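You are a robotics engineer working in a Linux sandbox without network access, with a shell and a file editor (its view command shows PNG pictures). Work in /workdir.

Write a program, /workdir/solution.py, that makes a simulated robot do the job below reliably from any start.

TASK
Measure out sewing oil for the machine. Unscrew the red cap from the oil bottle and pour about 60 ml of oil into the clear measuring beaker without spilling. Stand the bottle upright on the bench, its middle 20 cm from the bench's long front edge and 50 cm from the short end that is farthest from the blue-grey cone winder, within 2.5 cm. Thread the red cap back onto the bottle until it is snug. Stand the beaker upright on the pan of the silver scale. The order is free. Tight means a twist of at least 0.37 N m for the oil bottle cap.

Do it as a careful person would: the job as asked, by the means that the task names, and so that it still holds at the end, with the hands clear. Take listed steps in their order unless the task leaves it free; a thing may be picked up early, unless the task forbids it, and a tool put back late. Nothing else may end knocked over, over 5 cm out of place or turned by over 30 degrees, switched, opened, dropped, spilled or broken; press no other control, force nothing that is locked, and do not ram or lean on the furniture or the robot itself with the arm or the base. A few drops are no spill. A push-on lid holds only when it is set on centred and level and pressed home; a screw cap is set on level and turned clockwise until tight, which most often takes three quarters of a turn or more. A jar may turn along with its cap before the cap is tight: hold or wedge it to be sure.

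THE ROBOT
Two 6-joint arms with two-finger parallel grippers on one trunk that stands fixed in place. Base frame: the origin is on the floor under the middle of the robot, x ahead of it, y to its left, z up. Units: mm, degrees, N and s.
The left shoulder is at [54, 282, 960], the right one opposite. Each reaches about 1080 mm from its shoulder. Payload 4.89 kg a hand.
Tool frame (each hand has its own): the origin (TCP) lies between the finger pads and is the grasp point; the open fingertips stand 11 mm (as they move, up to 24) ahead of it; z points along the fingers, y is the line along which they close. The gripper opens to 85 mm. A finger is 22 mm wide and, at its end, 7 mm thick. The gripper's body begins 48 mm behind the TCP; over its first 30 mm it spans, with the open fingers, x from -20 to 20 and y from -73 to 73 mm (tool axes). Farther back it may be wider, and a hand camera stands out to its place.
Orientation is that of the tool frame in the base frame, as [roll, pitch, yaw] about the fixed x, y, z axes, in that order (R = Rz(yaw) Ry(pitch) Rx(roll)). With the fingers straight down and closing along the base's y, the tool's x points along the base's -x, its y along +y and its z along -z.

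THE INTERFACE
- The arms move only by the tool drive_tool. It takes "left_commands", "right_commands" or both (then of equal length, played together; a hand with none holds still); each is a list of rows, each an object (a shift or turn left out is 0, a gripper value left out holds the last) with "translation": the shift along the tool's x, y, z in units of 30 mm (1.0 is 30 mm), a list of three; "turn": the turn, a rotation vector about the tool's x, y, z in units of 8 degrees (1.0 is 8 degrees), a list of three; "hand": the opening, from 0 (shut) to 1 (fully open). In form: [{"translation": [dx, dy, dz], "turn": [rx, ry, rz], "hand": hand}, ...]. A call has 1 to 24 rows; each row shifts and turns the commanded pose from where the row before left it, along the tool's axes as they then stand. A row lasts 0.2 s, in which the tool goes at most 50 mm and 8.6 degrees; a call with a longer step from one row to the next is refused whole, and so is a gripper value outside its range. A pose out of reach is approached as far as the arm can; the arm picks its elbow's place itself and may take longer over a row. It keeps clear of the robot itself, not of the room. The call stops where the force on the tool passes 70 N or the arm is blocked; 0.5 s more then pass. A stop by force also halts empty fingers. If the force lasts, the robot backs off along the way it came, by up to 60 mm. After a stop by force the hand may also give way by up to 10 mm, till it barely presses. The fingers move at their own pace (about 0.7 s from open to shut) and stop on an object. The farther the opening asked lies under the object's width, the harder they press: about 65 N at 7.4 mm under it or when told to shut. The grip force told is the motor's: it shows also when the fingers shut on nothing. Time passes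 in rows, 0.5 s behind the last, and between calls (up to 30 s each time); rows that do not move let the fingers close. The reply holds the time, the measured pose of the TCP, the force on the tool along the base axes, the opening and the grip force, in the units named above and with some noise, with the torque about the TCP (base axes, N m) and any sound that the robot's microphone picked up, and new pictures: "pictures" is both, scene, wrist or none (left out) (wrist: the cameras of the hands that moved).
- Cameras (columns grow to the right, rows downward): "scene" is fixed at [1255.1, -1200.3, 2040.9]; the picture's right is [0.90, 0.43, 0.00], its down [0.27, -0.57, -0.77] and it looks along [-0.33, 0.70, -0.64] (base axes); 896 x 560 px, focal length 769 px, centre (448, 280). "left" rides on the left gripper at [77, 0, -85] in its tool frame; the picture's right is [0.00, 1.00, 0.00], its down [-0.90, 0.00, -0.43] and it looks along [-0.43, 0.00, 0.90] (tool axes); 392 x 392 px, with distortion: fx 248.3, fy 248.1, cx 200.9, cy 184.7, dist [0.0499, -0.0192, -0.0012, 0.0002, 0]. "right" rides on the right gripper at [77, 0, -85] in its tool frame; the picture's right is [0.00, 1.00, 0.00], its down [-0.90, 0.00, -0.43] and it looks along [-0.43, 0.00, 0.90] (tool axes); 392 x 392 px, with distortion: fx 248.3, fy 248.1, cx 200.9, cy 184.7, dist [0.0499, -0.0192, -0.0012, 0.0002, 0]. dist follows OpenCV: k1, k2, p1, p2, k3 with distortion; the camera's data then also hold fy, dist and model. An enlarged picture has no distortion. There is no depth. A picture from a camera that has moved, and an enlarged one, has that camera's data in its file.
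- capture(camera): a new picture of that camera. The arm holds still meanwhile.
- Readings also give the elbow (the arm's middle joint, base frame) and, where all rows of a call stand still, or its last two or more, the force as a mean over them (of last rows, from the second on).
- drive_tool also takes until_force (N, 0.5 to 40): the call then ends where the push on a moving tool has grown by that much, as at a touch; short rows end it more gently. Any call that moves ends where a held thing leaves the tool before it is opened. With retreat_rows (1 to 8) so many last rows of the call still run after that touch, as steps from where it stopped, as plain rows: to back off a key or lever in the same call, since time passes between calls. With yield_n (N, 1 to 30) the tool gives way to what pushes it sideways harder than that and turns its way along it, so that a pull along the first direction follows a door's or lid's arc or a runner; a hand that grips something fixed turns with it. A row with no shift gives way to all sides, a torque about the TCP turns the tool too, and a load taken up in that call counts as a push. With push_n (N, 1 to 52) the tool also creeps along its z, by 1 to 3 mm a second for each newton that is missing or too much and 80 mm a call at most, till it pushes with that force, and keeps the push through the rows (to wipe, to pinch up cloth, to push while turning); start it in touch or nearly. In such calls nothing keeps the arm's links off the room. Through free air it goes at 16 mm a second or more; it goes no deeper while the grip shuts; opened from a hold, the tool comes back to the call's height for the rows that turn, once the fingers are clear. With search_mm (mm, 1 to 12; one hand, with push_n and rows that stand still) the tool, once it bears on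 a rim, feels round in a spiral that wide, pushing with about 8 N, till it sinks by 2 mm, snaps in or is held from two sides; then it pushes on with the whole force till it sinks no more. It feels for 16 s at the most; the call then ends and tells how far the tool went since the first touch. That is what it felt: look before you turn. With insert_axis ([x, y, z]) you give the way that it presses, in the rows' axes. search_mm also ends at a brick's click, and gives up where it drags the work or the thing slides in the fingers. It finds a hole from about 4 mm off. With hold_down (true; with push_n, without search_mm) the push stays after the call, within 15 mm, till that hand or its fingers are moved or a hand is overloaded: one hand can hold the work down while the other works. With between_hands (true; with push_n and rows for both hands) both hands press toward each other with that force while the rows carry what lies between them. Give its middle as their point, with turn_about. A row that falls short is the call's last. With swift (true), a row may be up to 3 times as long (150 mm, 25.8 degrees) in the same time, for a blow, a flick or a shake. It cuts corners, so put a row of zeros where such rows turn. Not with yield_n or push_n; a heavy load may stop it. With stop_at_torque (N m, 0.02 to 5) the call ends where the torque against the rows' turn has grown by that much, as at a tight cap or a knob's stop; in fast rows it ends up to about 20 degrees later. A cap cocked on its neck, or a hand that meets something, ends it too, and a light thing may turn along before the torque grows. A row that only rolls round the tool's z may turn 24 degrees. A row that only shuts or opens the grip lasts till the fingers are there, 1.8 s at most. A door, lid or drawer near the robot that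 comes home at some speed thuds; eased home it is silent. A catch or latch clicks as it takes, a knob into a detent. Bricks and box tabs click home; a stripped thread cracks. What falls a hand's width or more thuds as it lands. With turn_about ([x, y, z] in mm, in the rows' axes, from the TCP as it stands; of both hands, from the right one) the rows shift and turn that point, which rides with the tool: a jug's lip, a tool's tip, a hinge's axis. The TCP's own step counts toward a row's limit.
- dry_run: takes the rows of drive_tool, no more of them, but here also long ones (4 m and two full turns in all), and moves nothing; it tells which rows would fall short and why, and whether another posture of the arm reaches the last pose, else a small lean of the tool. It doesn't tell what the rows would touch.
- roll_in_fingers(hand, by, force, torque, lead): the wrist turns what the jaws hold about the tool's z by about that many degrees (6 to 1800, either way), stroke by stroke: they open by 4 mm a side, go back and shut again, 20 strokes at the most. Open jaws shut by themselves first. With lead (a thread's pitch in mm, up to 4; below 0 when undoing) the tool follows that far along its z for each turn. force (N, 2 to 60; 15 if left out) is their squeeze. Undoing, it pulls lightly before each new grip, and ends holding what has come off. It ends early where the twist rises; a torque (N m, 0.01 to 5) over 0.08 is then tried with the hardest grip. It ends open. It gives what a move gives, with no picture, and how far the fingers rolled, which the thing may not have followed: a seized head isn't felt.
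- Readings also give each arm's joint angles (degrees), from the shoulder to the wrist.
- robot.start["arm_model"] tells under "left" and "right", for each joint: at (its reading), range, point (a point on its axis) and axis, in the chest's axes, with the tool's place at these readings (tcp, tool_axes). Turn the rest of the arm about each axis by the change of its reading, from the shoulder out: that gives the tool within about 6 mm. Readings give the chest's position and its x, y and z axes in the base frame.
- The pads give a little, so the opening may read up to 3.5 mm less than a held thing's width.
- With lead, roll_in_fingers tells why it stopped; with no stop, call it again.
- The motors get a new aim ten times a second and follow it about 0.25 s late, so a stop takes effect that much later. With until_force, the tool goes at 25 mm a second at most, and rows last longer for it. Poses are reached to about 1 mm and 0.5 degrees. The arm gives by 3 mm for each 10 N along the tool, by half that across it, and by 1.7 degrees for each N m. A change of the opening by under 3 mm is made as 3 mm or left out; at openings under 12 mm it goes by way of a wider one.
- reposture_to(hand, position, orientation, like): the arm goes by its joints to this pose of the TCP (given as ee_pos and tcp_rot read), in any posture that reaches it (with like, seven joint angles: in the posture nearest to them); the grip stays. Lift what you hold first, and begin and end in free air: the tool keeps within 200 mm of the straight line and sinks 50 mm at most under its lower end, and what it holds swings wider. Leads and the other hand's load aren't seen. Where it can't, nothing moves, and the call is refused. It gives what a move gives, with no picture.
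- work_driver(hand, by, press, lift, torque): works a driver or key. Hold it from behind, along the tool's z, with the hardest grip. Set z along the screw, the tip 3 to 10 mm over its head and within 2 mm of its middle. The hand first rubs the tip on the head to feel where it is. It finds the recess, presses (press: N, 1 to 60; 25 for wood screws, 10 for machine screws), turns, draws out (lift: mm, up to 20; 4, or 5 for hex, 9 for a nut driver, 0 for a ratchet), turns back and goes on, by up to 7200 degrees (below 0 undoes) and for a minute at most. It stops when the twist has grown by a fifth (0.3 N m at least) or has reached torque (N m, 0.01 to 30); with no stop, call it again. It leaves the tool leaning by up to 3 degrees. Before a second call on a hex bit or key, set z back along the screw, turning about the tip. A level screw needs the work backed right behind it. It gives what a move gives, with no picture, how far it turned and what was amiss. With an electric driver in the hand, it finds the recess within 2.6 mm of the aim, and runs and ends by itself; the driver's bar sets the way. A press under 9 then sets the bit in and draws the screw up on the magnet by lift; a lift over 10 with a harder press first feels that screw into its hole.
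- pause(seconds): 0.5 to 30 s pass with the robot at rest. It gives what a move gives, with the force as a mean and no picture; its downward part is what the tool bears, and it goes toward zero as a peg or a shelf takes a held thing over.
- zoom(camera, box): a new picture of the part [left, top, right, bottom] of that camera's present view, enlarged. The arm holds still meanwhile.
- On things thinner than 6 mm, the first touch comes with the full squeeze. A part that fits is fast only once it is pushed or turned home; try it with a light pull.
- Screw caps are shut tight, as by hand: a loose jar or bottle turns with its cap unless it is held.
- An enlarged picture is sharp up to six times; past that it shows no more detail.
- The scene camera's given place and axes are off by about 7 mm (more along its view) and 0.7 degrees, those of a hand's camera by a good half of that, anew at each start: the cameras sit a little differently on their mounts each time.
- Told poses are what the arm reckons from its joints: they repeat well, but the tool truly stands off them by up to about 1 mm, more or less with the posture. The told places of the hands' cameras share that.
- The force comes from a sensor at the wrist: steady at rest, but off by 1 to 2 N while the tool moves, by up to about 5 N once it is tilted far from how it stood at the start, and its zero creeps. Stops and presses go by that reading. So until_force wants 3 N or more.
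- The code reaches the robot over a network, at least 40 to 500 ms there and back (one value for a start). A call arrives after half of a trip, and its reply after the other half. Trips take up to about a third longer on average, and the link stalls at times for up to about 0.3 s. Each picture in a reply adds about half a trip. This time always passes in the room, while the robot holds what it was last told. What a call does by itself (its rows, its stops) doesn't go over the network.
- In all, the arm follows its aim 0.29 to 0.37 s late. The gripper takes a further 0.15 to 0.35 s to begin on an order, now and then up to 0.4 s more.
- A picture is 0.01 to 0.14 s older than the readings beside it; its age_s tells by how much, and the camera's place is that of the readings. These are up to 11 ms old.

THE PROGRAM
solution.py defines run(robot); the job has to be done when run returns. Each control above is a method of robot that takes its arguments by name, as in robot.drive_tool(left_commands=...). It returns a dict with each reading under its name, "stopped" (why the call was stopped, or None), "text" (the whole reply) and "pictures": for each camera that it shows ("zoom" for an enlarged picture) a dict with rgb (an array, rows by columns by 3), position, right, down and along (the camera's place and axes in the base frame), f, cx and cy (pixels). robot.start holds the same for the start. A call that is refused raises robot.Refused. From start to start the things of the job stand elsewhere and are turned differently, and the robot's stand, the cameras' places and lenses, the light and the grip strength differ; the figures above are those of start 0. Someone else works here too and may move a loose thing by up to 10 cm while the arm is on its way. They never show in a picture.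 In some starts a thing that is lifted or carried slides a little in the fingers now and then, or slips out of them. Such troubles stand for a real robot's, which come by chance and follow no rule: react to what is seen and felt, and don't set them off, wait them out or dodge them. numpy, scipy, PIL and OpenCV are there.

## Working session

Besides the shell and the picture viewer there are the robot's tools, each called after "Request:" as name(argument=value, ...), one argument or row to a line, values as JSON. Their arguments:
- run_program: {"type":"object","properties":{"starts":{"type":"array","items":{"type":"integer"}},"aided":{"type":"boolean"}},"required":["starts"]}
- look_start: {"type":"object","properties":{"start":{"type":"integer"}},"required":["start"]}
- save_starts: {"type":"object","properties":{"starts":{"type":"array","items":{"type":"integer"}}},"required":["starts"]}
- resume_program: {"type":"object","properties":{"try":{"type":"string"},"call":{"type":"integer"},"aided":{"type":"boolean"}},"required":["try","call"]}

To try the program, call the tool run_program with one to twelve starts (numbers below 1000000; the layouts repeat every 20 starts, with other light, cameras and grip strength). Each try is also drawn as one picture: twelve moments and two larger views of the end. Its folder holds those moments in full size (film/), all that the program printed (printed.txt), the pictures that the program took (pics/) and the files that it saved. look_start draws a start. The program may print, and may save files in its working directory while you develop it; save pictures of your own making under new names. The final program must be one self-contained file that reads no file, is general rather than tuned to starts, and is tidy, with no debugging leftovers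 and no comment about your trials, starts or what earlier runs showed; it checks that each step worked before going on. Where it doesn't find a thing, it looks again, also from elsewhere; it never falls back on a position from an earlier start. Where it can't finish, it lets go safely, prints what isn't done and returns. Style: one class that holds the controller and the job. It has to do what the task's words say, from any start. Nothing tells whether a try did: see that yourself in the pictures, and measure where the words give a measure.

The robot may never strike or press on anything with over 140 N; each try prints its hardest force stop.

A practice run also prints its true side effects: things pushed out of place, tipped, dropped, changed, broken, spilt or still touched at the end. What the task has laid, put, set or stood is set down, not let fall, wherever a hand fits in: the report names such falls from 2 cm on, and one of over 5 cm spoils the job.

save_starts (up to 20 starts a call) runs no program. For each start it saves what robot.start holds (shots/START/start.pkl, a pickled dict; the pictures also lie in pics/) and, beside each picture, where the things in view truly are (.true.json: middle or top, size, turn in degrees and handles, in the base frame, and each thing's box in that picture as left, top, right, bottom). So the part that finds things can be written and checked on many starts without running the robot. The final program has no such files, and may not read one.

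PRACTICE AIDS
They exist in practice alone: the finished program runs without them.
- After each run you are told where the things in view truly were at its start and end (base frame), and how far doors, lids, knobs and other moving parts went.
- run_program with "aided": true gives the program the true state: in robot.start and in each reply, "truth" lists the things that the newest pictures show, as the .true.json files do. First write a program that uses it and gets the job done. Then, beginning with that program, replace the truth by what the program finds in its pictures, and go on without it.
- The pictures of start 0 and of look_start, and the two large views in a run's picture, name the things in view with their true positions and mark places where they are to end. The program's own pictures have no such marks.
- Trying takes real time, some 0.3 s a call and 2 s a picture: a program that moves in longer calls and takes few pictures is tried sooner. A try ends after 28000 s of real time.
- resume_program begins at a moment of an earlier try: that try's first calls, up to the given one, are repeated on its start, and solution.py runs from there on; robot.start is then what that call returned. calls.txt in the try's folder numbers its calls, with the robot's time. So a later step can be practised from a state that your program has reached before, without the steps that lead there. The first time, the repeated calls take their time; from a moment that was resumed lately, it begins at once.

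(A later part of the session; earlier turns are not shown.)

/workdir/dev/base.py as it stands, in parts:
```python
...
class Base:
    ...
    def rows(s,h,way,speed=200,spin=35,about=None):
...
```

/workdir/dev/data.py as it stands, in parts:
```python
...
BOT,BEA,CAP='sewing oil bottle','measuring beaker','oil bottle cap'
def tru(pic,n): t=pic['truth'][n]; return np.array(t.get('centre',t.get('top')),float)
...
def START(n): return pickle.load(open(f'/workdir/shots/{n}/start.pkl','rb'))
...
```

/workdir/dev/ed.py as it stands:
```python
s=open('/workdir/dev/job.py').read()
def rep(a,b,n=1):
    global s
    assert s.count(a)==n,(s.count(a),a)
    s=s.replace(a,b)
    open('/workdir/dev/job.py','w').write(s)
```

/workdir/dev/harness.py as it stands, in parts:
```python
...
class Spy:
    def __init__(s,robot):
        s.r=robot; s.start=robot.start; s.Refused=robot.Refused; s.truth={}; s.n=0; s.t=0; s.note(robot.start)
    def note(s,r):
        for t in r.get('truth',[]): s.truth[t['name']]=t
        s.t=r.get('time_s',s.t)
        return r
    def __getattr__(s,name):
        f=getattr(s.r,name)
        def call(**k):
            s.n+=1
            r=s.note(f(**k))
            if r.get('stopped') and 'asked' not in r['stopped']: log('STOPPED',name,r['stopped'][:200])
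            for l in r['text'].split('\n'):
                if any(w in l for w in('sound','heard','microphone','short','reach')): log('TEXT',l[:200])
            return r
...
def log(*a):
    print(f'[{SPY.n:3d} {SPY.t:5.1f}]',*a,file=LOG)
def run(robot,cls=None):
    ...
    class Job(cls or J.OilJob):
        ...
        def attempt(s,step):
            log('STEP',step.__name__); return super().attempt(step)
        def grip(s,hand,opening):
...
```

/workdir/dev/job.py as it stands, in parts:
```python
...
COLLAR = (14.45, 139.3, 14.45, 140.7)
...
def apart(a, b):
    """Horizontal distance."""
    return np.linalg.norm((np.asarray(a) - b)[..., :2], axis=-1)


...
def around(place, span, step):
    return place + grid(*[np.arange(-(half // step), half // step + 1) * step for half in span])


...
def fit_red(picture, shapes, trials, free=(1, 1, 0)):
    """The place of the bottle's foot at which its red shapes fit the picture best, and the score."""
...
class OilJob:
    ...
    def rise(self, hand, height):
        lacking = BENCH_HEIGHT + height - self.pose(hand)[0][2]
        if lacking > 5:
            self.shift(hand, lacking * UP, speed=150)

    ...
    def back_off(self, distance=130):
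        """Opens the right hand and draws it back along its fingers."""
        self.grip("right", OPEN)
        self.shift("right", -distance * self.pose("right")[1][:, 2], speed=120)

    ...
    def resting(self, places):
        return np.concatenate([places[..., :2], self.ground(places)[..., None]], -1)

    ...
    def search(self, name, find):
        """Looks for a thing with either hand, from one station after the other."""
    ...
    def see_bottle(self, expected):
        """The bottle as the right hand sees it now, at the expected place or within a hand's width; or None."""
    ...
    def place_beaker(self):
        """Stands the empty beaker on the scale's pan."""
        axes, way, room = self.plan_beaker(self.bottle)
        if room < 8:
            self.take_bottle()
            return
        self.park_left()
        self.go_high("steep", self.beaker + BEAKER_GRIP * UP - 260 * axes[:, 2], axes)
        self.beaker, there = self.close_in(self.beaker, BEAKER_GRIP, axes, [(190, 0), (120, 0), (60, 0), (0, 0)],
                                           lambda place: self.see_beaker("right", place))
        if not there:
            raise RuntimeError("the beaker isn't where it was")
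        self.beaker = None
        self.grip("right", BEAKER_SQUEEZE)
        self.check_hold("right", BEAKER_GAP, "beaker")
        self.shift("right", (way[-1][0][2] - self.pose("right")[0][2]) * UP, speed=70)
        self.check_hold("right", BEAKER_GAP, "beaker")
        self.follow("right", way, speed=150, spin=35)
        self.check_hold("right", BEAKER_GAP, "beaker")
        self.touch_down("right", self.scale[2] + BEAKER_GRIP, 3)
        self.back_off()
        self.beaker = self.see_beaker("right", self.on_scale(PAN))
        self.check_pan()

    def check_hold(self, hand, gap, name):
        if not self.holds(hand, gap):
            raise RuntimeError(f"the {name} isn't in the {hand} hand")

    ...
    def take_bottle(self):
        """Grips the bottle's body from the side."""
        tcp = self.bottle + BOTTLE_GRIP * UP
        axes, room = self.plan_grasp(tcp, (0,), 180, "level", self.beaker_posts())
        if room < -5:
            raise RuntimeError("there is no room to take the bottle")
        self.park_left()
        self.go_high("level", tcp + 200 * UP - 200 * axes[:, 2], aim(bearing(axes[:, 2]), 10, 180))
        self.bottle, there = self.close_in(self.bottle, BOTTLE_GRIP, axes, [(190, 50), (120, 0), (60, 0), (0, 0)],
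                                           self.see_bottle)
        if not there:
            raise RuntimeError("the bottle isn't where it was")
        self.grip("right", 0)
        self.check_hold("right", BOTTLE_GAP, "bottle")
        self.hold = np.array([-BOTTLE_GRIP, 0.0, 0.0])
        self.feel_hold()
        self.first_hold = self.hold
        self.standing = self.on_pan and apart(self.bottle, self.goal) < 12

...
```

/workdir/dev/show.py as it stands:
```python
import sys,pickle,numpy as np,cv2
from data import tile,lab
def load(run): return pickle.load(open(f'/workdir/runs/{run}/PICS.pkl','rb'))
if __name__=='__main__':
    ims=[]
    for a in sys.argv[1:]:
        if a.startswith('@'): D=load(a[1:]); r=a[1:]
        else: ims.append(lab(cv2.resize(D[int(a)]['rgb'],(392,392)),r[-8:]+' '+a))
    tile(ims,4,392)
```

```bash
cd /workdir/dev; python - <<'E'
from ed import rep
rep('''        self.back_off()
        self.bottle = self.see_bottle(self.resting(self.bottle))
        self.rise("right", 280)
''','''        self.back_off()
        self.bottle = self.resting(self.bottle)
        place = self.see_bottle(self.bottle)
        if place is None or apart(place, self.bottle) > 12:
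            self.bottle = place
        self.rise("right", 280)
''')
rep("self.standing = self.on_pan and apart(self.bottle, self.goal) < 12","self.standing = self.on_pan and apart(self.bottle, self.goal) < 10")
s=open('harness.py').read()
s=s.replace('''            s.n+=1
            r=s.note(f(**k))
''','''            s.n+=1
            if name=='drive_tool' and s.inject:
                step,hand,gap,minrows=s.inject; rows=k.get(hand+'_commands')
                if rows and s.step==step and gap[0]<s.gap[hand]<gap[1] and len(rows)>=minrows and len(k)==1 and np.linalg.norm(np.sum([r.get('translation',[0,0,0]) for r in rows],0))>1.5:
                    s.inject=None; log('INJECT',step,hand)
                    f(**{hand+'_commands':rows[:len(rows)//2]+[{'hand':min(1,(gap[1]+6)/85)}]}); f(**{hand+'_commands':[{'hand':min(1,(gap[1]+6)/85)}]*2})
                    r=dict(s.note(f(**{hand+'_commands':[{'hand':s.cmd[hand]}]})))
                    r['stopped']='injected slip'; return r
            for h in('left','right'):
                for row in k.get(h+'_commands',[]):
                    if 'hand' in row: s.cmd[h]=row['hand']
            r=s.note(f(**k))
''')
s=s.replace("s.n=0; s.t=0; s.note(robot.start)","""s.n=0; s.t=0; s.gap={}; s.cmd={}; s.step=None; s.inject=None; s.note(robot.start)
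        import os
        if os.path.exists('/workdir/dev/inject.txt'):
            for n,v in eval(open('/workdir/dev/inject.txt').read()).items():
                st=pickle.load(open(f'/workdir/shots/{n}/start.pkl','rb'))
                if np.linalg.norm(np.subtract(st['right_ee_pos'],robot.start['right_ee_pos']))<2: s.inject=v""")
s=s.replace("        s.t=r.get('time_s',s.t)\n","        s.t=r.get('time_s',s.t)\n        for h in('left','right'):\n            if h+'_finger_gap' in r: s.gap[h]=r[h+'_finger_gap']\n")
s=s.replace("log('STEP',step.__name__);","log('STEP',step.__name__); SPY.step=step.__name__;")
open('harness.py','w').write(s)
E
cat > inject.txt <<'E'
{8:('place_beaker','right',(64,74),4),10:('stand_bottle','right',(46,60),3),16:('pour','right',(46,60),5),17:('unscrew','left',(25,34),2),18:('pour','left',(25,34),4)}
E
python -c "
from data import START
print([START(n)['right_ee_pos'] for n in (8,10,16,17,18)])"
```

```text
[[453.8, -139.8, 1224.3], [511.3, -229.3, 1126.9], [449.2, -152.3, 1219.0], [522.7, -203.0, 1183.1], [565.7, -235.9, 1129.1]]
```

Request:
run_program(
  starts=[8,10,16,17,18],
  aided=true,
)

```text
start 8: the program ran to its end; ended at 79 s after 58 calls; force stops 0; side effects: oil beaker is still touched; picture: runs/017_start8/film.png
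truly, at the start (base frame, mm): sewing oil bottle middle [816.0, 56.0, 879.0], turned 90.0 degrees; measuring beaker middle [663.0, 65.0, 843.0], turned 22.0 degrees; work bench top top [770.0, 450.0, 800.0], turned -90.0 degrees; bench scale pan top [978.0, -190.0, 818.0], turned -90.0 degrees; oil bottle cap middle [816.0, 56.0, 953.0], turned 90.0 degrees
truly, at the end (base frame, mm): sewing oil bottle middle [816.0, 56.0, 879.0], turned 90.0 degrees; measuring beaker middle [776.0, -42.0, 843.0], turned -1.0 degrees; work bench top top [770.0, 450.0, 800.0], turned -90.0 degrees; bench scale pan top [978.0, -190.0, 818.0], turned -90.0 degrees; oil bottle cap middle [816.0, 56.0, 953.0], turned 90.0 degrees; bench scale tare button middle [874.0, -245.0, 819.0], slid to -0.0 (shut 0.0, open 2.0); bench scale middle [960.0, -190.0, 809.0], turned -90.0 degrees; thread cone middle [1100.0, 30.0, 884.0], turned 30.0 degrees; sponge middle [1060.0, 140.0, 816.0]; gauge plunger middle [960.0, 500.0, 983.0], slid to 49.8 (shut 0.0, open 50.0); print button middle [1123.0, 248.0, 897.0], slid to -0.0 (shut 0.0, open 5.0)
truly, parts that move: bench scale tare button slides from 0 (shut) to 2 (open) mm: -0 at the start, -0 to -0 on the way, -0 at the end; gauge plunger slides from 0 (shut) to 50 (open) mm: 49.8 at the start, 49.8 to 49.8 on the way, 49.8 at the end; print button slides from 0 (shut) to 5 (open) mm: -0 at the start, -0 to -0 on the way, -0 at the end
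place_beaker: the beaker isn't where it was
place_beaker: the right arm was stopped: injected slip
clear_hands: the right hand fell short of its aim
find_things: the right hand fell short of its aim
clear_hands: the right hand fell short of its aim
find_things: the right hand fell short of its aim
clear_hands: the right hand fell short of its aim
find_things: the right hand fell short of its aim
clear_hands: the right hand fell short of its aim
find_things: the right hand fell short of its aim
clear_hands: the right hand fell short of its aim
Poured 0 g of oil. Not done: stand the beaker on the scale; pour 60 ml of oil; stand the bottle in its place.

start 10: the program ran to its end; ended at 204 s after 189 calls; force stops 0; side effects: none; picture: runs/017_start10/film.png
truly, at the start (base frame, mm): sewing oil bottle middle [766.0, 66.0, 879.0], turned -5.0 degrees; measuring beaker middle [669.0, -264.0, 843.0], turned 147.0 degrees; work bench top top [720.0, 450.0, 800.0], turned -90.0 degrees; bench scale pan top [928.0, -190.0, 818.0], turned -90.0 degrees; oil bottle cap middle [766.0, 66.0, 953.0], turned -5.0 degrees; bench scale tare button middle [824.0, -245.0, 819.0], slid to -0.0 (shut 0.0, open 2.0)
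truly, at the end (base frame, mm): sewing oil bottle middle [687.0, 199.0, 879.0], turned 1.0 degrees; measuring beaker middle [926.0, -191.0, 861.0], turned 147.0 degrees; work bench top top [720.0, 450.0, 800.0], turned -90.0 degrees; bench scale pan top [928.0, -190.0, 818.0], turned -90.0 degrees; oil bottle cap middle [687.0, 199.0, 954.0], turned 55.0 degrees; gauge plunger middle [910.0, 500.0, 983.0], slid to 49.8 (shut 0.0, open 50.0)
truly, parts that move: bench scale tare button slides from 0 (shut) to 2 (open) mm: -0 at the start, -0 to -0 on the way, -0 at the end; gauge plunger slides from 0 (shut) to 50 (open) mm: 49.8 at the start, 49.8 to 49.8 on the way, 49.8 at the end; print button slides from 0 (shut) to 5 (open) mm: -0 at the start, -0 to -0 on the way, -0 at the end; thickness gauge needle turns from -5 (shut) to 305 (open) degrees: 298.8 at the start, 298.8 to 298.8 on the way, 298.8 at the end; printer lid turns from 0 (shut) to 105 (open) degrees: -0 at the start, -0 to -0 on the way, -0 at the end
stand_bottle: the right arm was stopped: injected slip
Poured 51 g of oil. All is done.

start 16: the program ran to its end; ended at 306 s after 232 calls; force stops 0; side effects: oil bottle tipped; spilled 80 ml or g; something was spilt; picture: runs/017_start16/film.png
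truly, at the start (base frame, mm): sewing oil bottle middle [786.0, 76.0, 879.0], turned -179.0 degrees; measuring beaker middle [536.0, -108.0, 843.0], turned -137.0 degrees; work bench top top [670.0, 450.0, 800.0], turned -90.0 degrees; bench scale pan top [878.0, -190.0, 818.0], turned -90.0 degrees; oil bottle cap middle [786.0, 76.0, 953.0], turned -179.0 degrees; thickness gauge needle middle [826.0, 497.0, 935.0], turned to 298.8 degrees (shut -5.0, open 305.0); gauge plunger middle [860.0, 500.0, 983.0], slid to 49.8 (shut 0.0, open 50.0)
truly, at the end (base frame, mm): sewing oil bottle middle [725.0, -90.0, 828.0], turned 112.0 degrees; measuring beaker middle [893.0, -187.0, 861.0], turned -148.0 degrees; work bench top top [670.0, 450.0, 800.0], turned -90.0 degrees; bench scale pan top [895.0, -189.0, 818.0], turned -83.0 degrees; oil bottle cap middle [561.0, 380.0, 808.0], turned 7.0 degrees; nearly empty cone middle [810.0, 690.0, 884.0], turned 50.0 degrees
truly, parts that move: thickness gauge needle turns from -5 (shut) to 305 (open) degrees: 298.8 at the start, 298.8 to 298.8 on the way, 298.8 at the end; gauge plunger slides from 0 (shut) to 50 (open) mm: 49.8 at the start, 49.8 to 49.8 on the way, 49.8 at the end; bench scale tare button slides from 0 (shut) to 2 (open) mm: -0 at the start, -0 to -0 on the way, -0 at the end; print button slides from 0 (shut) to 5 (open) mm: -0 at the start, -0 to -0 on the way, -0 at the end; printer lid turns from 0 (shut) to 105 (open) degrees: -0 at the start, -0 to -0 on the way, -0 at the end
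pour: the right arm was stopped: injected slip
stand_bottle: the bottle isn't in the hand as it should be
stand_bottle: the bottle isn't in the hand as it should be
stand_bottle: the bottle isn't in the hand as it should be
stand_bottle: the bottle isn't in the hand as it should be
pour: the bottle isn't in the hand as it should be
pour: the bottle isn't in the hand as it should be
pour: the bottle isn't in the hand as it should be
recap: the left hand fell short of its aim
recap: the left hand fell short of its aim
recap: the left hand fell short of its aim
recap: the left hand fell short of its aim
find_things: the bottle is nowhere to be seen
find_things: the bottle is nowhere to be seen
find_things: the bottle is nowhere to be seen
find_things: the bottle is nowhere to be seen
Poured 0 g of oil. Not done: pour 60 ml of oil; stand the bottle in its place; screw the cap on snug.

start 17: the program ran to its end; ended at 306 s after 186 calls; force stops 0; side effects: none; picture: runs/017_start17/film.png
truly, at the start (base frame, mm): sewing oil bottle middle [705.0, 102.0, 879.0], turned 74.0 degrees; measuring beaker middle [564.0, -199.0, 843.0], turned 171.0 degrees; work bench top top [720.0, 450.0, 800.0], turned -90.0 degrees; bench scale pan top [928.0, -190.0, 818.0], turned -90.0 degrees; oil bottle cap middle [705.0, 102.0, 953.0], turned 74.0 degrees
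truly, at the end (base frame, mm): sewing oil bottle middle [662.0, 170.0, 879.0], turned 89.0 degrees; measuring beaker middle [925.0, -187.0, 861.0], turned 163.0 degrees; work bench top top [720.0, 450.0, 800.0], turned -90.0 degrees; bench scale pan top [928.0, -190.0, 818.0], turned -90.0 degrees; oil bottle cap middle [560.0, 255.0, 808.0], turned -14.0 degrees; gauge plunger middle [910.0, 500.0, 983.0], slid to 49.8 (shut 0.0, open 50.0); thickness gauge needle middle [876.0, 497.0, 935.0], turned to 298.8 degrees (shut -5.0, open 305.0); bench scale tare button middle [824.0, -245.0, 819.0], slid to -0.0 (shut 0.0, open 2.0)
truly, parts that move: bench scale tare button slides from 0 (shut) to 2 (open) mm: -0 at the start, -0 to -0 on the way, -0 at the end; gauge plunger slides from 0 (shut) to 50 (open) mm: 49.8 at the start, 49.8 to 49.8 on the way, 49.8 at the end; print button slides from 0 (shut) to 5 (open) mm: -0 at the start, -0 to -0 on the way, -0 at the end; thickness gauge needle turns from -5 (shut) to 305 (open) degrees: 298.8 at the start, 298.8 to 298.8 on the way, 298.8 at the end
unscrew: the left arm was stopped: injected slip
unscrew: the left arm was stopped: stopped in row 15 (left hand): the held thing left the tool; the commanded pose is now the measured one
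unscrew: the left arm was stopped: stopped in row 10 (left hand): the held thing left the tool; the commanded pose is now the measured one
unscrew: the cap isn't in the left hand
take_bottle: the bottle isn't where it was
take_bottle: the bottle isn't where it was
take_bottle: it found no way there; nothing moved
take_bottle: the bottle isn't where it was
Poured 0 g of oil. Not done: pour 60 ml of oil; stand the bottle in its place; screw the cap on snug.

start 18: the program ran to its end; ended at 172 s after 157 calls; force stops 0; side effects: none; picture: runs/017_start18/film.png
truly, at the start (base frame, mm): sewing oil bottle middle [714.0, 154.0, 879.0], turned -32.0 degrees; measuring beaker middle [663.0, -25.0, 843.0], turned -73.0 degrees; work bench top top [670.0, 500.0, 800.0], turned -90.0 degrees; bench scale pan top [878.0, -140.0, 818.0], turned -90.0 degrees; oil bottle cap middle [714.0, 154.0, 953.0], turned -32.0 degrees; bench scale tare button middle [774.0, -195.0, 819.0], slid to -0.0 (shut 0.0, open 2.0); gauge plunger middle [860.0, 550.0, 983.0], slid to 49.8 (shut 0.0, open 50.0); bench scale middle [860.0, -140.0, 809.0], turned -90.0 degrees
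truly, at the end (base frame, mm): 
truly, parts that move: bench scale tare button slides from 0 (shut) to 2 (open) mm: -0 at the start, -0 to -0 on the way, -0 at the end; gauge plunger slides from 0 (shut) to 50 (open) mm: 49.8 at the start, 49.8 to 49.8 on the way, 49.8 at the end; print button slides from 0 (shut) to 5 (open) mm: -0 at the start, -0 to -0 on the way, -0 at the end; printer lid turns from 0 (shut) to 105 (open) degrees: -0 at the start, -0 to -0 on the way, -0 at the end; thickness gauge needle turns from -5 (shut) to 305 (open) degrees: 298.8 at the start, 298.8 to 298.8 on the way, 298.8 at the end
pour: the left arm was stopped: injected slip
Poured 54 g of oil. Not done: screw the cap on snug.
```

```bash
cd /workdir/runs; sed -n '/INJECT/,$p' 017_start8/log.txt | head -12 | cut -c1-260; echo; sed -n '/INJECT/,$p' 017_start16/log.txt | head -14 | cut -c1-200; echo; sed -n '/INJECT/,$p' 017_start17/log.txt | grep -v "roll\|STEP clear" | cut -c1-150 | head -60; grep read_disp 017_start10/log.txt | awk '{printf "%s:%s@%s ", $(NF-6), $(NF-3), $(NF-1)}'; tail -8 017_start8/calls.txt | cut -c1-200
```

```text
[ 47  47.6] INJECT place_beaker right
[ 47  53.2] PRINT place_beaker: the right arm was stopped: injected slip
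[ 47  53.2] STEP clear_hands
[ 48  54.5] PRINT clear_hands: the right hand fell short of its aim
[ 48  54.5] STEP find_things
[ 49  56.6] PRINT find_things: the right hand fell short of its aim
[ 49  56.6] STEP clear_hands
[ 50  60.5] PRINT clear_hands: the right hand fell short of its aim
[ 50  60.5] STEP find_things
[ 51  62.6] PRINT find_things: the right hand fell short of its aim
[ 51  62.6] STEP clear_hands
[ 52  66.7] PRINT clear_hands: the right hand fell short of its aim

[ 89 118.1] INJECT pour right
[ 89 125.7] PRINT pour: the right arm was stopped: injected slip
[ 89 125.7] STEP clear_hands
[ 89 125.7] STEP stand_bottle
[ 90 125.7]     fit_red p35 collar [727.8 -82.  828. ] 0.00 err[bottle] [19.8  4.  27. ] (0.1s)
[ 90 125.7] PRINT stand_bottle: the bottle isn't in the hand as it should be
[ 90 125.7] STEP clear_hands
[ 90 125.7] STEP stand_bottle
[ 91 125.7]     fit_red p36 collar [719.7 -84.1 846.9] 0.00 err[bottle] [11.7  1.9 45.9] (0.1s)
[ 91 125.7] PRINT stand_bottle: the bottle isn't in the hand as it should be
[ 91 125.7] STEP clear_hands
[ 91 125.7] STEP stand_bottle
[ 92 125.7]     fit_red p37 collar [732.9 -78.5 827.1] 0.00 err[bottle] [24.9  7.5 26.1] (0.1s)
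[ 92 125.7] PRINT stand_bottle: the bottle isn't in the hand as it should be

[ 75 101.6] INJECT unscrew left
[ 75 106.2] PRINT unscrew: the left arm was stopped: injected slip
[ 76 108.1]    grip left 50 50.8 0.0
[ 77 109.4] STEP pour
[ 78 109.4]    cap_height 8.0 torque [0.02, -0.04, -0.02]
[ 78 109.4] STEP unscrew
[ 79 110.7]    grip left 50 50.8 0.1
[ 84 117.5]     fit_red p29 cap+collar [693.4 201.2 800. ] 0.38 err[bottle] [3.4 0.2 0. ] (0.0s)
[ 86 120.5]     fit_red p30 cap+collar [692.  202.3 800. ] 0.53 err[bottle] [2.  1.3 0. ] (0.0s)
[ 88 124.2]    grip left 0 29.3 62.9
[ 92 134.2]    guarded left True [692.3 201.6 975.1] [0.1, -0.7, -0.8]
[ 94 136.9]    grip left 50 50.4 0.2
[ 97 144.7]    grip left 0 29.5 62.7
[100 152.7] STOPPED drive_tool stopped in row 15 (left hand): the held thing left the tool; the commanded pose is now the measured one
[100 152.7] PRINT unscrew: the left arm was stopped: stopped in row 15 (left hand): the held thing left the tool; the commanded pose is now the measur
[101 154.6]    grip left 50 50.0 0.6
[102 156.3] STEP unscrew
[103 157.4]    grip left 50 50.0 0.0
[107 163.8]     fit_red p31 cap+collar [676.7 183.3 800. ] 0.36 err[bottle] [-11.3 -15.7  -3. ] (0.0s)
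[109 166.9]     fit_red p32 cap+collar [677.6 187.9 800. ] 0.40 err[bottle] [-10.4 -11.1  -3. ] (0.0s)
[111 170.6]    grip left 0 31.2 63.3
[115 180.5]    guarded left True [677.7 185.4 976.4] [-0.2, -0.1, 1.2]
[117 183.1]    grip left 50 50.4 0.0
[120 191.0]    grip left 0 31.2 63.2
[123 198.1] STOPPED drive_tool stopped in row 10 (left hand): the held thing left the tool; the commanded pose is now the measured one
[123 198.1] PRINT unscrew: the left arm was stopped: stopped in row 10 (left hand): the held thing left the tool; the commanded pose is now the measur
[124 200.2]    grip left 50 50.0 0.1
[125 201.9] STEP unscrew
[126 203.0]    grip left 50 50.0 0.1
[130 207.6]     fit_red p33 cap+collar [697.6 181.5 800. ] 0.32 err[bottle] [  2.6 -10.5  -2. ] (0.0s)
[132 210.8]     fit_red p34 cap+collar [694.5 184.9 800. ] 0.42 err[bottle] [-0.5 -7.1 -2. ] (0.0s)
[134 215.1]    grip left 0 30.8 62.9
[138 225.3]    guarded left True [701.4 181.2 983.7] [0.3, -0.6, 1.4]
[140 228.5]    grip left 50 50.0 0.1
[143 236.5]    grip left 0 0.0 32.1
[143 236.5] PRINT unscrew: the cap isn't in the left hand
[144 238.4]    grip left 50 50.8 0.1
[145 240.0] STEP release_bottle
[146 241.7]    grip right 85 85.3 0.0
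[148 243.8]     fit_red p35 cap+collar [705.6 213.5 804.4] 0.00 err[bottle] [43.6 43.5  4.4] (0.0s)
[148 243.8]     fit_red p35 cap+collar [660.8 167.2 801. ] 0.32 err[bottle] [-1.2 -2.8  1. ] (0.2s)
[149 246.6] STEP take_bottle
[154 254.9]     fit_red p36 cap+collar [654.6 160.9 803.1] 0.24 err[bottle] [-7.4 -9.1  3.1] (0.1s)
[154 254.9]     fit_red p36 cap+collar [654.6 160.9 803.1] 0.24 err[bottle] [-7.4 -9.1  3.1] (0.2s)
[155 256.6] PRINT take_bottle: the bottle isn't where it was
[156 258.4] STEP find_things
[159 264.5]     fit_red p37 cap+collar [ 765.4 -199.9  800. ] 0.01 err[bottle] [ 103.4 -369.9    0. ] (0.5s)
[160 264.5]     fit_red p38 cap+collar [562.8 254.3 800. ] 0.34 err[bottle] [-99.2  84.3   0. ] (0.5s)
[161 264.5]     fit_red p39 cap+collar [563.4 257.7 800. ] 0.36 err[bottle] [-98.6  87.7   0. ] (0.1s)
[161 264.5] STEP take_bottle
[165 274.4]     fit_red p40 cap+collar [577.1 248.3 800.1] 0.00 err[bottle] [-84.9  78.3   0.1] (0.1s)
[165 274.4]     fit_red p40 cap+collar [655.2 164.8 802.1] 0.24 err[bottle] [-6.8 -5.2  2.1] (0.2s)
[166 276.1] PRINT take_bottle: the bottle isn't where it was
[167 278.0] STEP find_things
[170 284.1]     fit_red p41 cap+collar [ 751.7 -213.3  800. ] 0.01 err[bottle] [  89.7 -383.3    0. ] (0.5s)
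[171 284.1]     fit_red p42 cap+collar [661.  170.1 800. ] 0.42 err[bottle] [-1.   0.1  0. ] (0.5s)
[172 284.1]     fit_red p43 cap+collar [662.1 169.5 800. ] 0.56 err[bottle] [ 0.1 -0.5  0. ] (0.0s)
[172 284.1] STEP take_bottle
[174 288.1] PRINT take_bottle: it found no way there; nothing moved
[174 288.1] STEP take_bottle
111.3]:25@0.0 125.9]:25@69.9 126.8]:25@72.1 127.8]:25@74.1 128.7]:25@76.2 129.7]:25@78.0 130.6]:25@80.0 131.6]:25@81.9 132.5]:26@84.0 133.5]:34@84.9 134.4]:39@84.9 135.3]:43@85.3 136.3]:47@85.7 137.2]:53@87.2 138.2]:59@87.2 139.1]:63@86.6 140.1]:65@87.0 141.0]:67@87.5 142.0]:71@87.9 142.9]:74@88.4 143.9]:77@87.9 146.8]:76@69.9 201.2]:76@0.5 51 56.6 s drive_tool
52 60.5 s drive_tool
53 62.6 s drive_tool
54 66.7 s drive_tool
55 68.8 s drive_tool
56 73.0 s drive_tool
57 75.1 s drive_tool
58 79.0 s drive_tool
```

View /workdir/runs/017_start8/film.png

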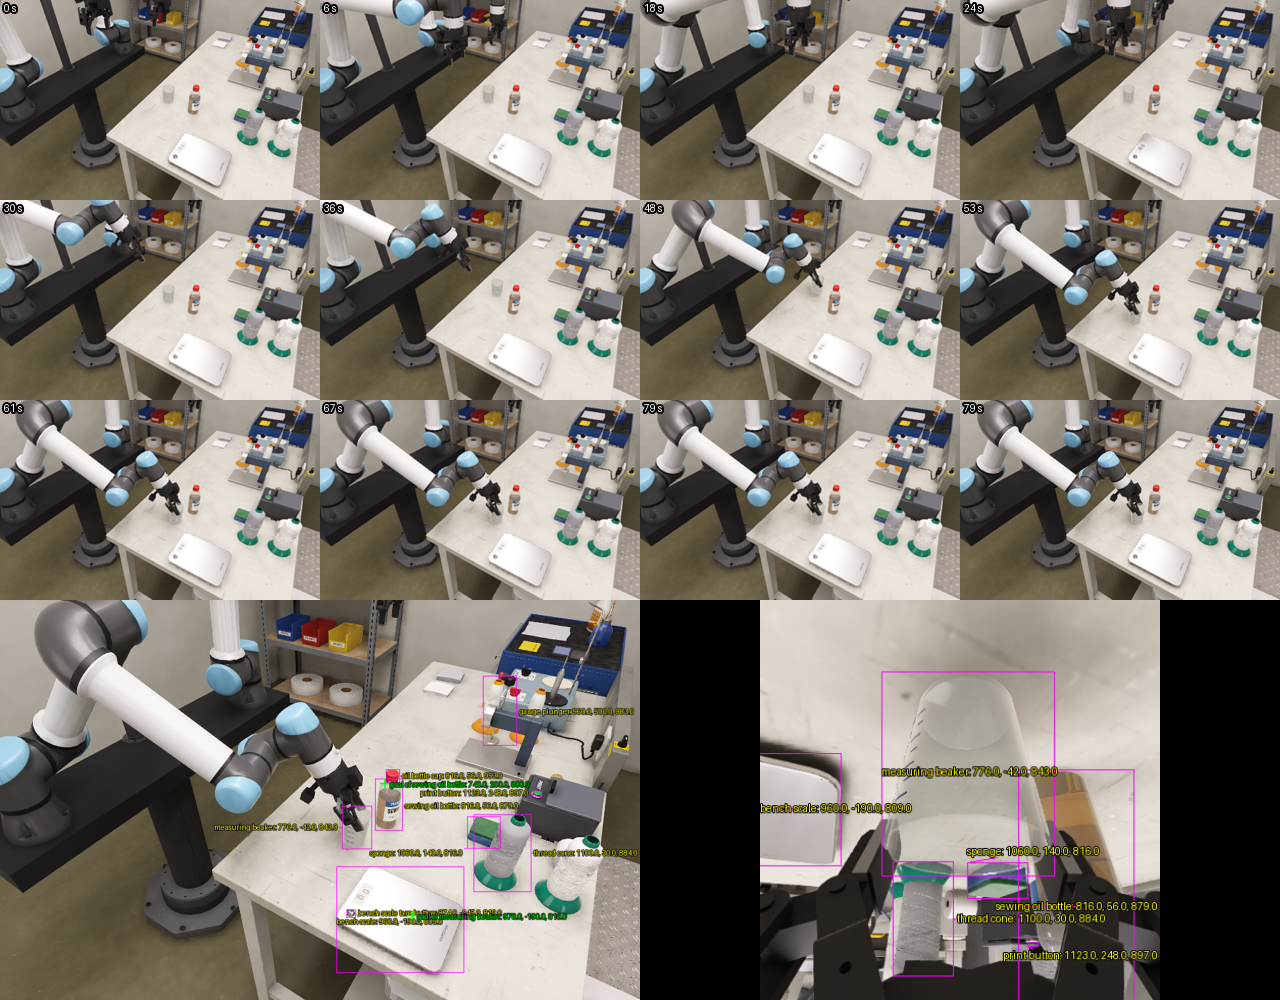

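```bash
cd /workdir/dev; sed -n '/INJECT/,$p' ../runs/017_start17/log.txt | sed -n 8,26p | cut -c1-150; python - <<'E'
from show import load
from data import BOT,CAP
D=load('017_start17')
for i in range(27,35):
    t=D[i]['truth']; print(i,t[BOT]['centre'],t[BOT]['tilt'],t[CAP]['centre'],t[CAP]['tilt'])
E
python show.py @017_start17 28 29 30 31; sed -n '/found no way/,$p' ../runs/017_start17/log.txt | cut -c1-150
```

```text
[ 79 110.7]    grip left 50 50.8 0.1
[ 80 113.4]    roll 0 {} False -0.2 [ 690.4  201.5 1070.9] -0.01
[ 83 117.5]    roll 15 {} False 15.0 [ 689.9  200.2 1005.8] 0.01
[ 84 117.5]     fit_red p29 cap+collar [693.4 201.2 800. ] 0.38 err[bottle] [3.4 0.2 0. ] (0.0s)
[ 85 120.5]    roll -165 {} False -164.7 [ 689.9  200.1 1005.9] -0.01
[ 86 120.5]     fit_red p30 cap+collar [692.  202.3 800. ] 0.53 err[bottle] [2.  1.3 0. ] (0.0s)
[ 88 124.2]    grip left 0 29.3 62.9
[ 89 125.8]    roll -150 {'step': 4} False -151.7 [692.4 201.3 971.1] -0.86
[ 90 127.9]    roll -120 {'step': 6, 'pitch': 3} False -121.1 [693.3 203.2 971.4] -1.52
[ 91 132.8]    roll 165 {'step': 15, 'pitch': 3} False 165.4 [693.1 201.  972.9] -1.3
[ 92 134.2]    guarded left True [692.3 201.6 975.1] [0.1, -0.7, -0.8]
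[ 94 136.9]    grip left 50 50.4 0.2
[ 95 141.2]    roll -165 {} False -165.1 [693.9 201.  972.8] 0.0
[ 97 144.7]    grip left 0 29.5 62.7
[ 98 146.3]    roll -150 {'step': 4} False -152.5 [692.  202.  971.6] -1.27
[ 99 148.4]    roll -120 {'step': 6, 'pitch': 3} False -120.7 [691.6 202.3 970.7] -1.65
[100 152.7] STOPPED drive_tool stopped in row 15 (left hand): the held thing left the tool; the commanded pose is now the measured one
[100 152.7] PRINT unscrew: the left arm was stopped: stopped in row 15 (left hand): the held thing left the tool; the commanded pose is now the measur
[100 152.7] STEP clear_hands
27 [690.0, 201.0, 879.0] 0 [690.0, 201.0, 954.0] 0
28 [690.0, 201.0, 879.0] 0 [690.0, 201.0, 957.0] 0
29 [690.0, 201.0, 879.0] 0 [690.0, 201.0, 957.0] 0
30 [690.0, 201.0, 879.0] 0 [690.0, 201.0, 957.0] 0
31 [688.0, 199.0, 882.0] 14 [675.0, 184.0, 957.0] 14
32 [688.0, 199.0, 882.0] 14 [675.0, 184.0, 957.0] 14
33 [695.0, 192.0, 881.0] 8 [693.0, 182.0, 958.0] 8
34 [695.0, 192.0, 881.0] 8 [693.0, 182.0, 958.0] 8
[174 288.1] PRINT take_bottle: it found no way there; nothing moved
[174 288.1] STEP clear_hands
[174 288.1] STEP take_bottle
[177 294.4]     fit_red p44 cap+collar [654.3 160.4 803.7] 0.24 err[bottle] [-7.7 -9.6  3.7] (0.1s)
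[177 294.4]     fit_red p44 cap+collar [659.4 165.4 801.6] 0.23 err[bottle] [-2.6 -4.6  1.6] (0.3s)
[178 296.2] PRINT take_bottle: the bottle isn't where it was
[178 296.2] STEP clear_hands
[179 298.0] STEP find_things
[182 304.2]     fit_red p45 cap+collar [ 762.9 -199.5  800. ] 0.01 err[bottle] [ 100.9 -369.5    0. ] (0.4s)
[183 304.2]     fit_red p46 cap+collar [562.3 254.1 800. ] 0.33 err[bottle] [-99.7  84.1   0. ] (0.5s)
[184 304.2]     fit_red p47 cap+collar [562.5 257.4 800. ] 0.37 err[bottle] [-99.5  87.4   0. ] (0.0s)
[184 304.2] PRINT Poured 0 g of oil. Not done: pour 60 ml of oil; stand the bottle in its place; screw the cap on snug.
[184 304.2] END goal [690.1 200.1 800. ] failures {'unscrew': 4, 'take_bottle': 4}
```

View /workdir/dev/v.png

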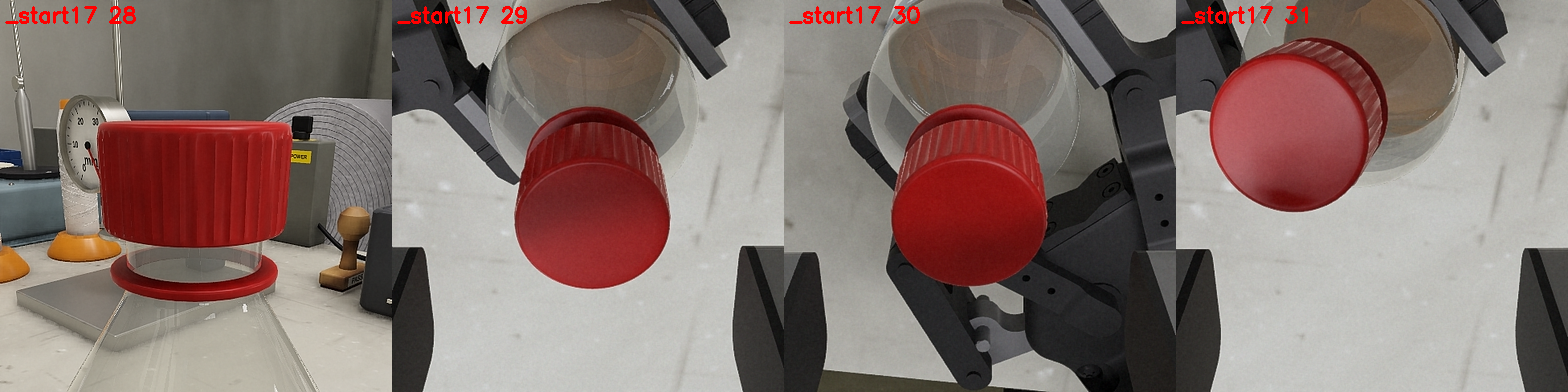

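```bash
cd /workdir/dev; rm inject.txt; python - <<'E'
from ed import rep
rep('''def beaker_scorer(picture, near):''','''def fit_bottle(picture, trials, free=(1, 1, 0)):
    """As fit_red, for a bottle with or without its cap."""
    return max((fit_red(picture, shapes, trials, free) for shapes in ([CAP, COLLAR], [COLLAR])), key=lambda fit: fit[1])


def beaker_scorer(picture, near):''')
E
cat > o6.py <<'E'
import glob,re,numpy as np, job as J
from show import load
from data import tru,BOT,CAP
np.set_printoptions(precision=2,sign=' ',linewidth=220,suppress=True)
from collections import defaultdict
S=defaultdict(list)
for d in sorted(glob.glob('/workdir/runs/01[56]_*')):
    D=load(d.split('/')[-1]); step=''
    for l in open(d+'/log.txt'):
        if 'STEP' in l: step=l.split()[-1]
        m=re.search(r'fit_red p(\d+) (\S+) \[(.*?)\] (\S+)',l)
        if not m or m.group(2)=='cap' : continue
        p=D[int(m.group(1))]
        if p['cam']=='left' and step!='find_things' or float(m.group(4))<0.15: continue
        T=tru(p,BOT)-[0,0,79]; free=(1,1,0) if step=='find_things' else (1,1,1)
        o=[]
        for sh in([J.CAP,J.COLLAR],[J.COLLAR]):
            x,s=J.fit_red(p,sh,J.around(T,(14,14,14*free[2]*('dist' not in p)),2),free); o+=[s,J.apart(x,T),x[2]-T[2]]
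        S[(m.group(2),step=='find_things','dist' in p)].append(o)
for k,v in sorted(S.items()):
    v=np.array(v); d=v[:,0]-v[:,3]; print(k,len(v),'capped-open: min %.2f max %.2f'%(d.min(),d.max()),'err capped model',v[:,1].max(),'open model',v[:,4].max(),'dz',np.abs(v[:,[2,5]]).max(0))
E
python o6.py
```

```text
('cap+collar', False, False) 56 capped-open: min 0.02 max 0.12 err capped model 3.8818746295592375 open model 4.310127473663247 dz [ 2.62  8.34]
('cap+collar', False, True) 80 capped-open: min 0.01 max 0.20 err capped model 9.107765424505708 open model 19.68829806569955 dz [  3.96  10.03]
('cap+collar', True, False) 16 capped-open: min -0.05 max 0.18 err capped model 4.711936661351262 open model 15.759588678554593 dz [ 0.  0.]
('cap+collar', True, True) 16 capped-open: min -0.05 max 0.08 err capped model 4.818039993692188 open model 7.180287864459898 dz [ 0.  0.]
('collar', False, False) 66 capped-open: min -0.40 max -0.33 err capped model 5.701147959179202 open model 5.779030075303871 dz [ 2.69  2.69]
('collar', False, True) 15 capped-open: min -0.37 max -0.20 err capped model 9.661432795397268 open model 9.814338891668788 dz [ 3.49  3.28]
```

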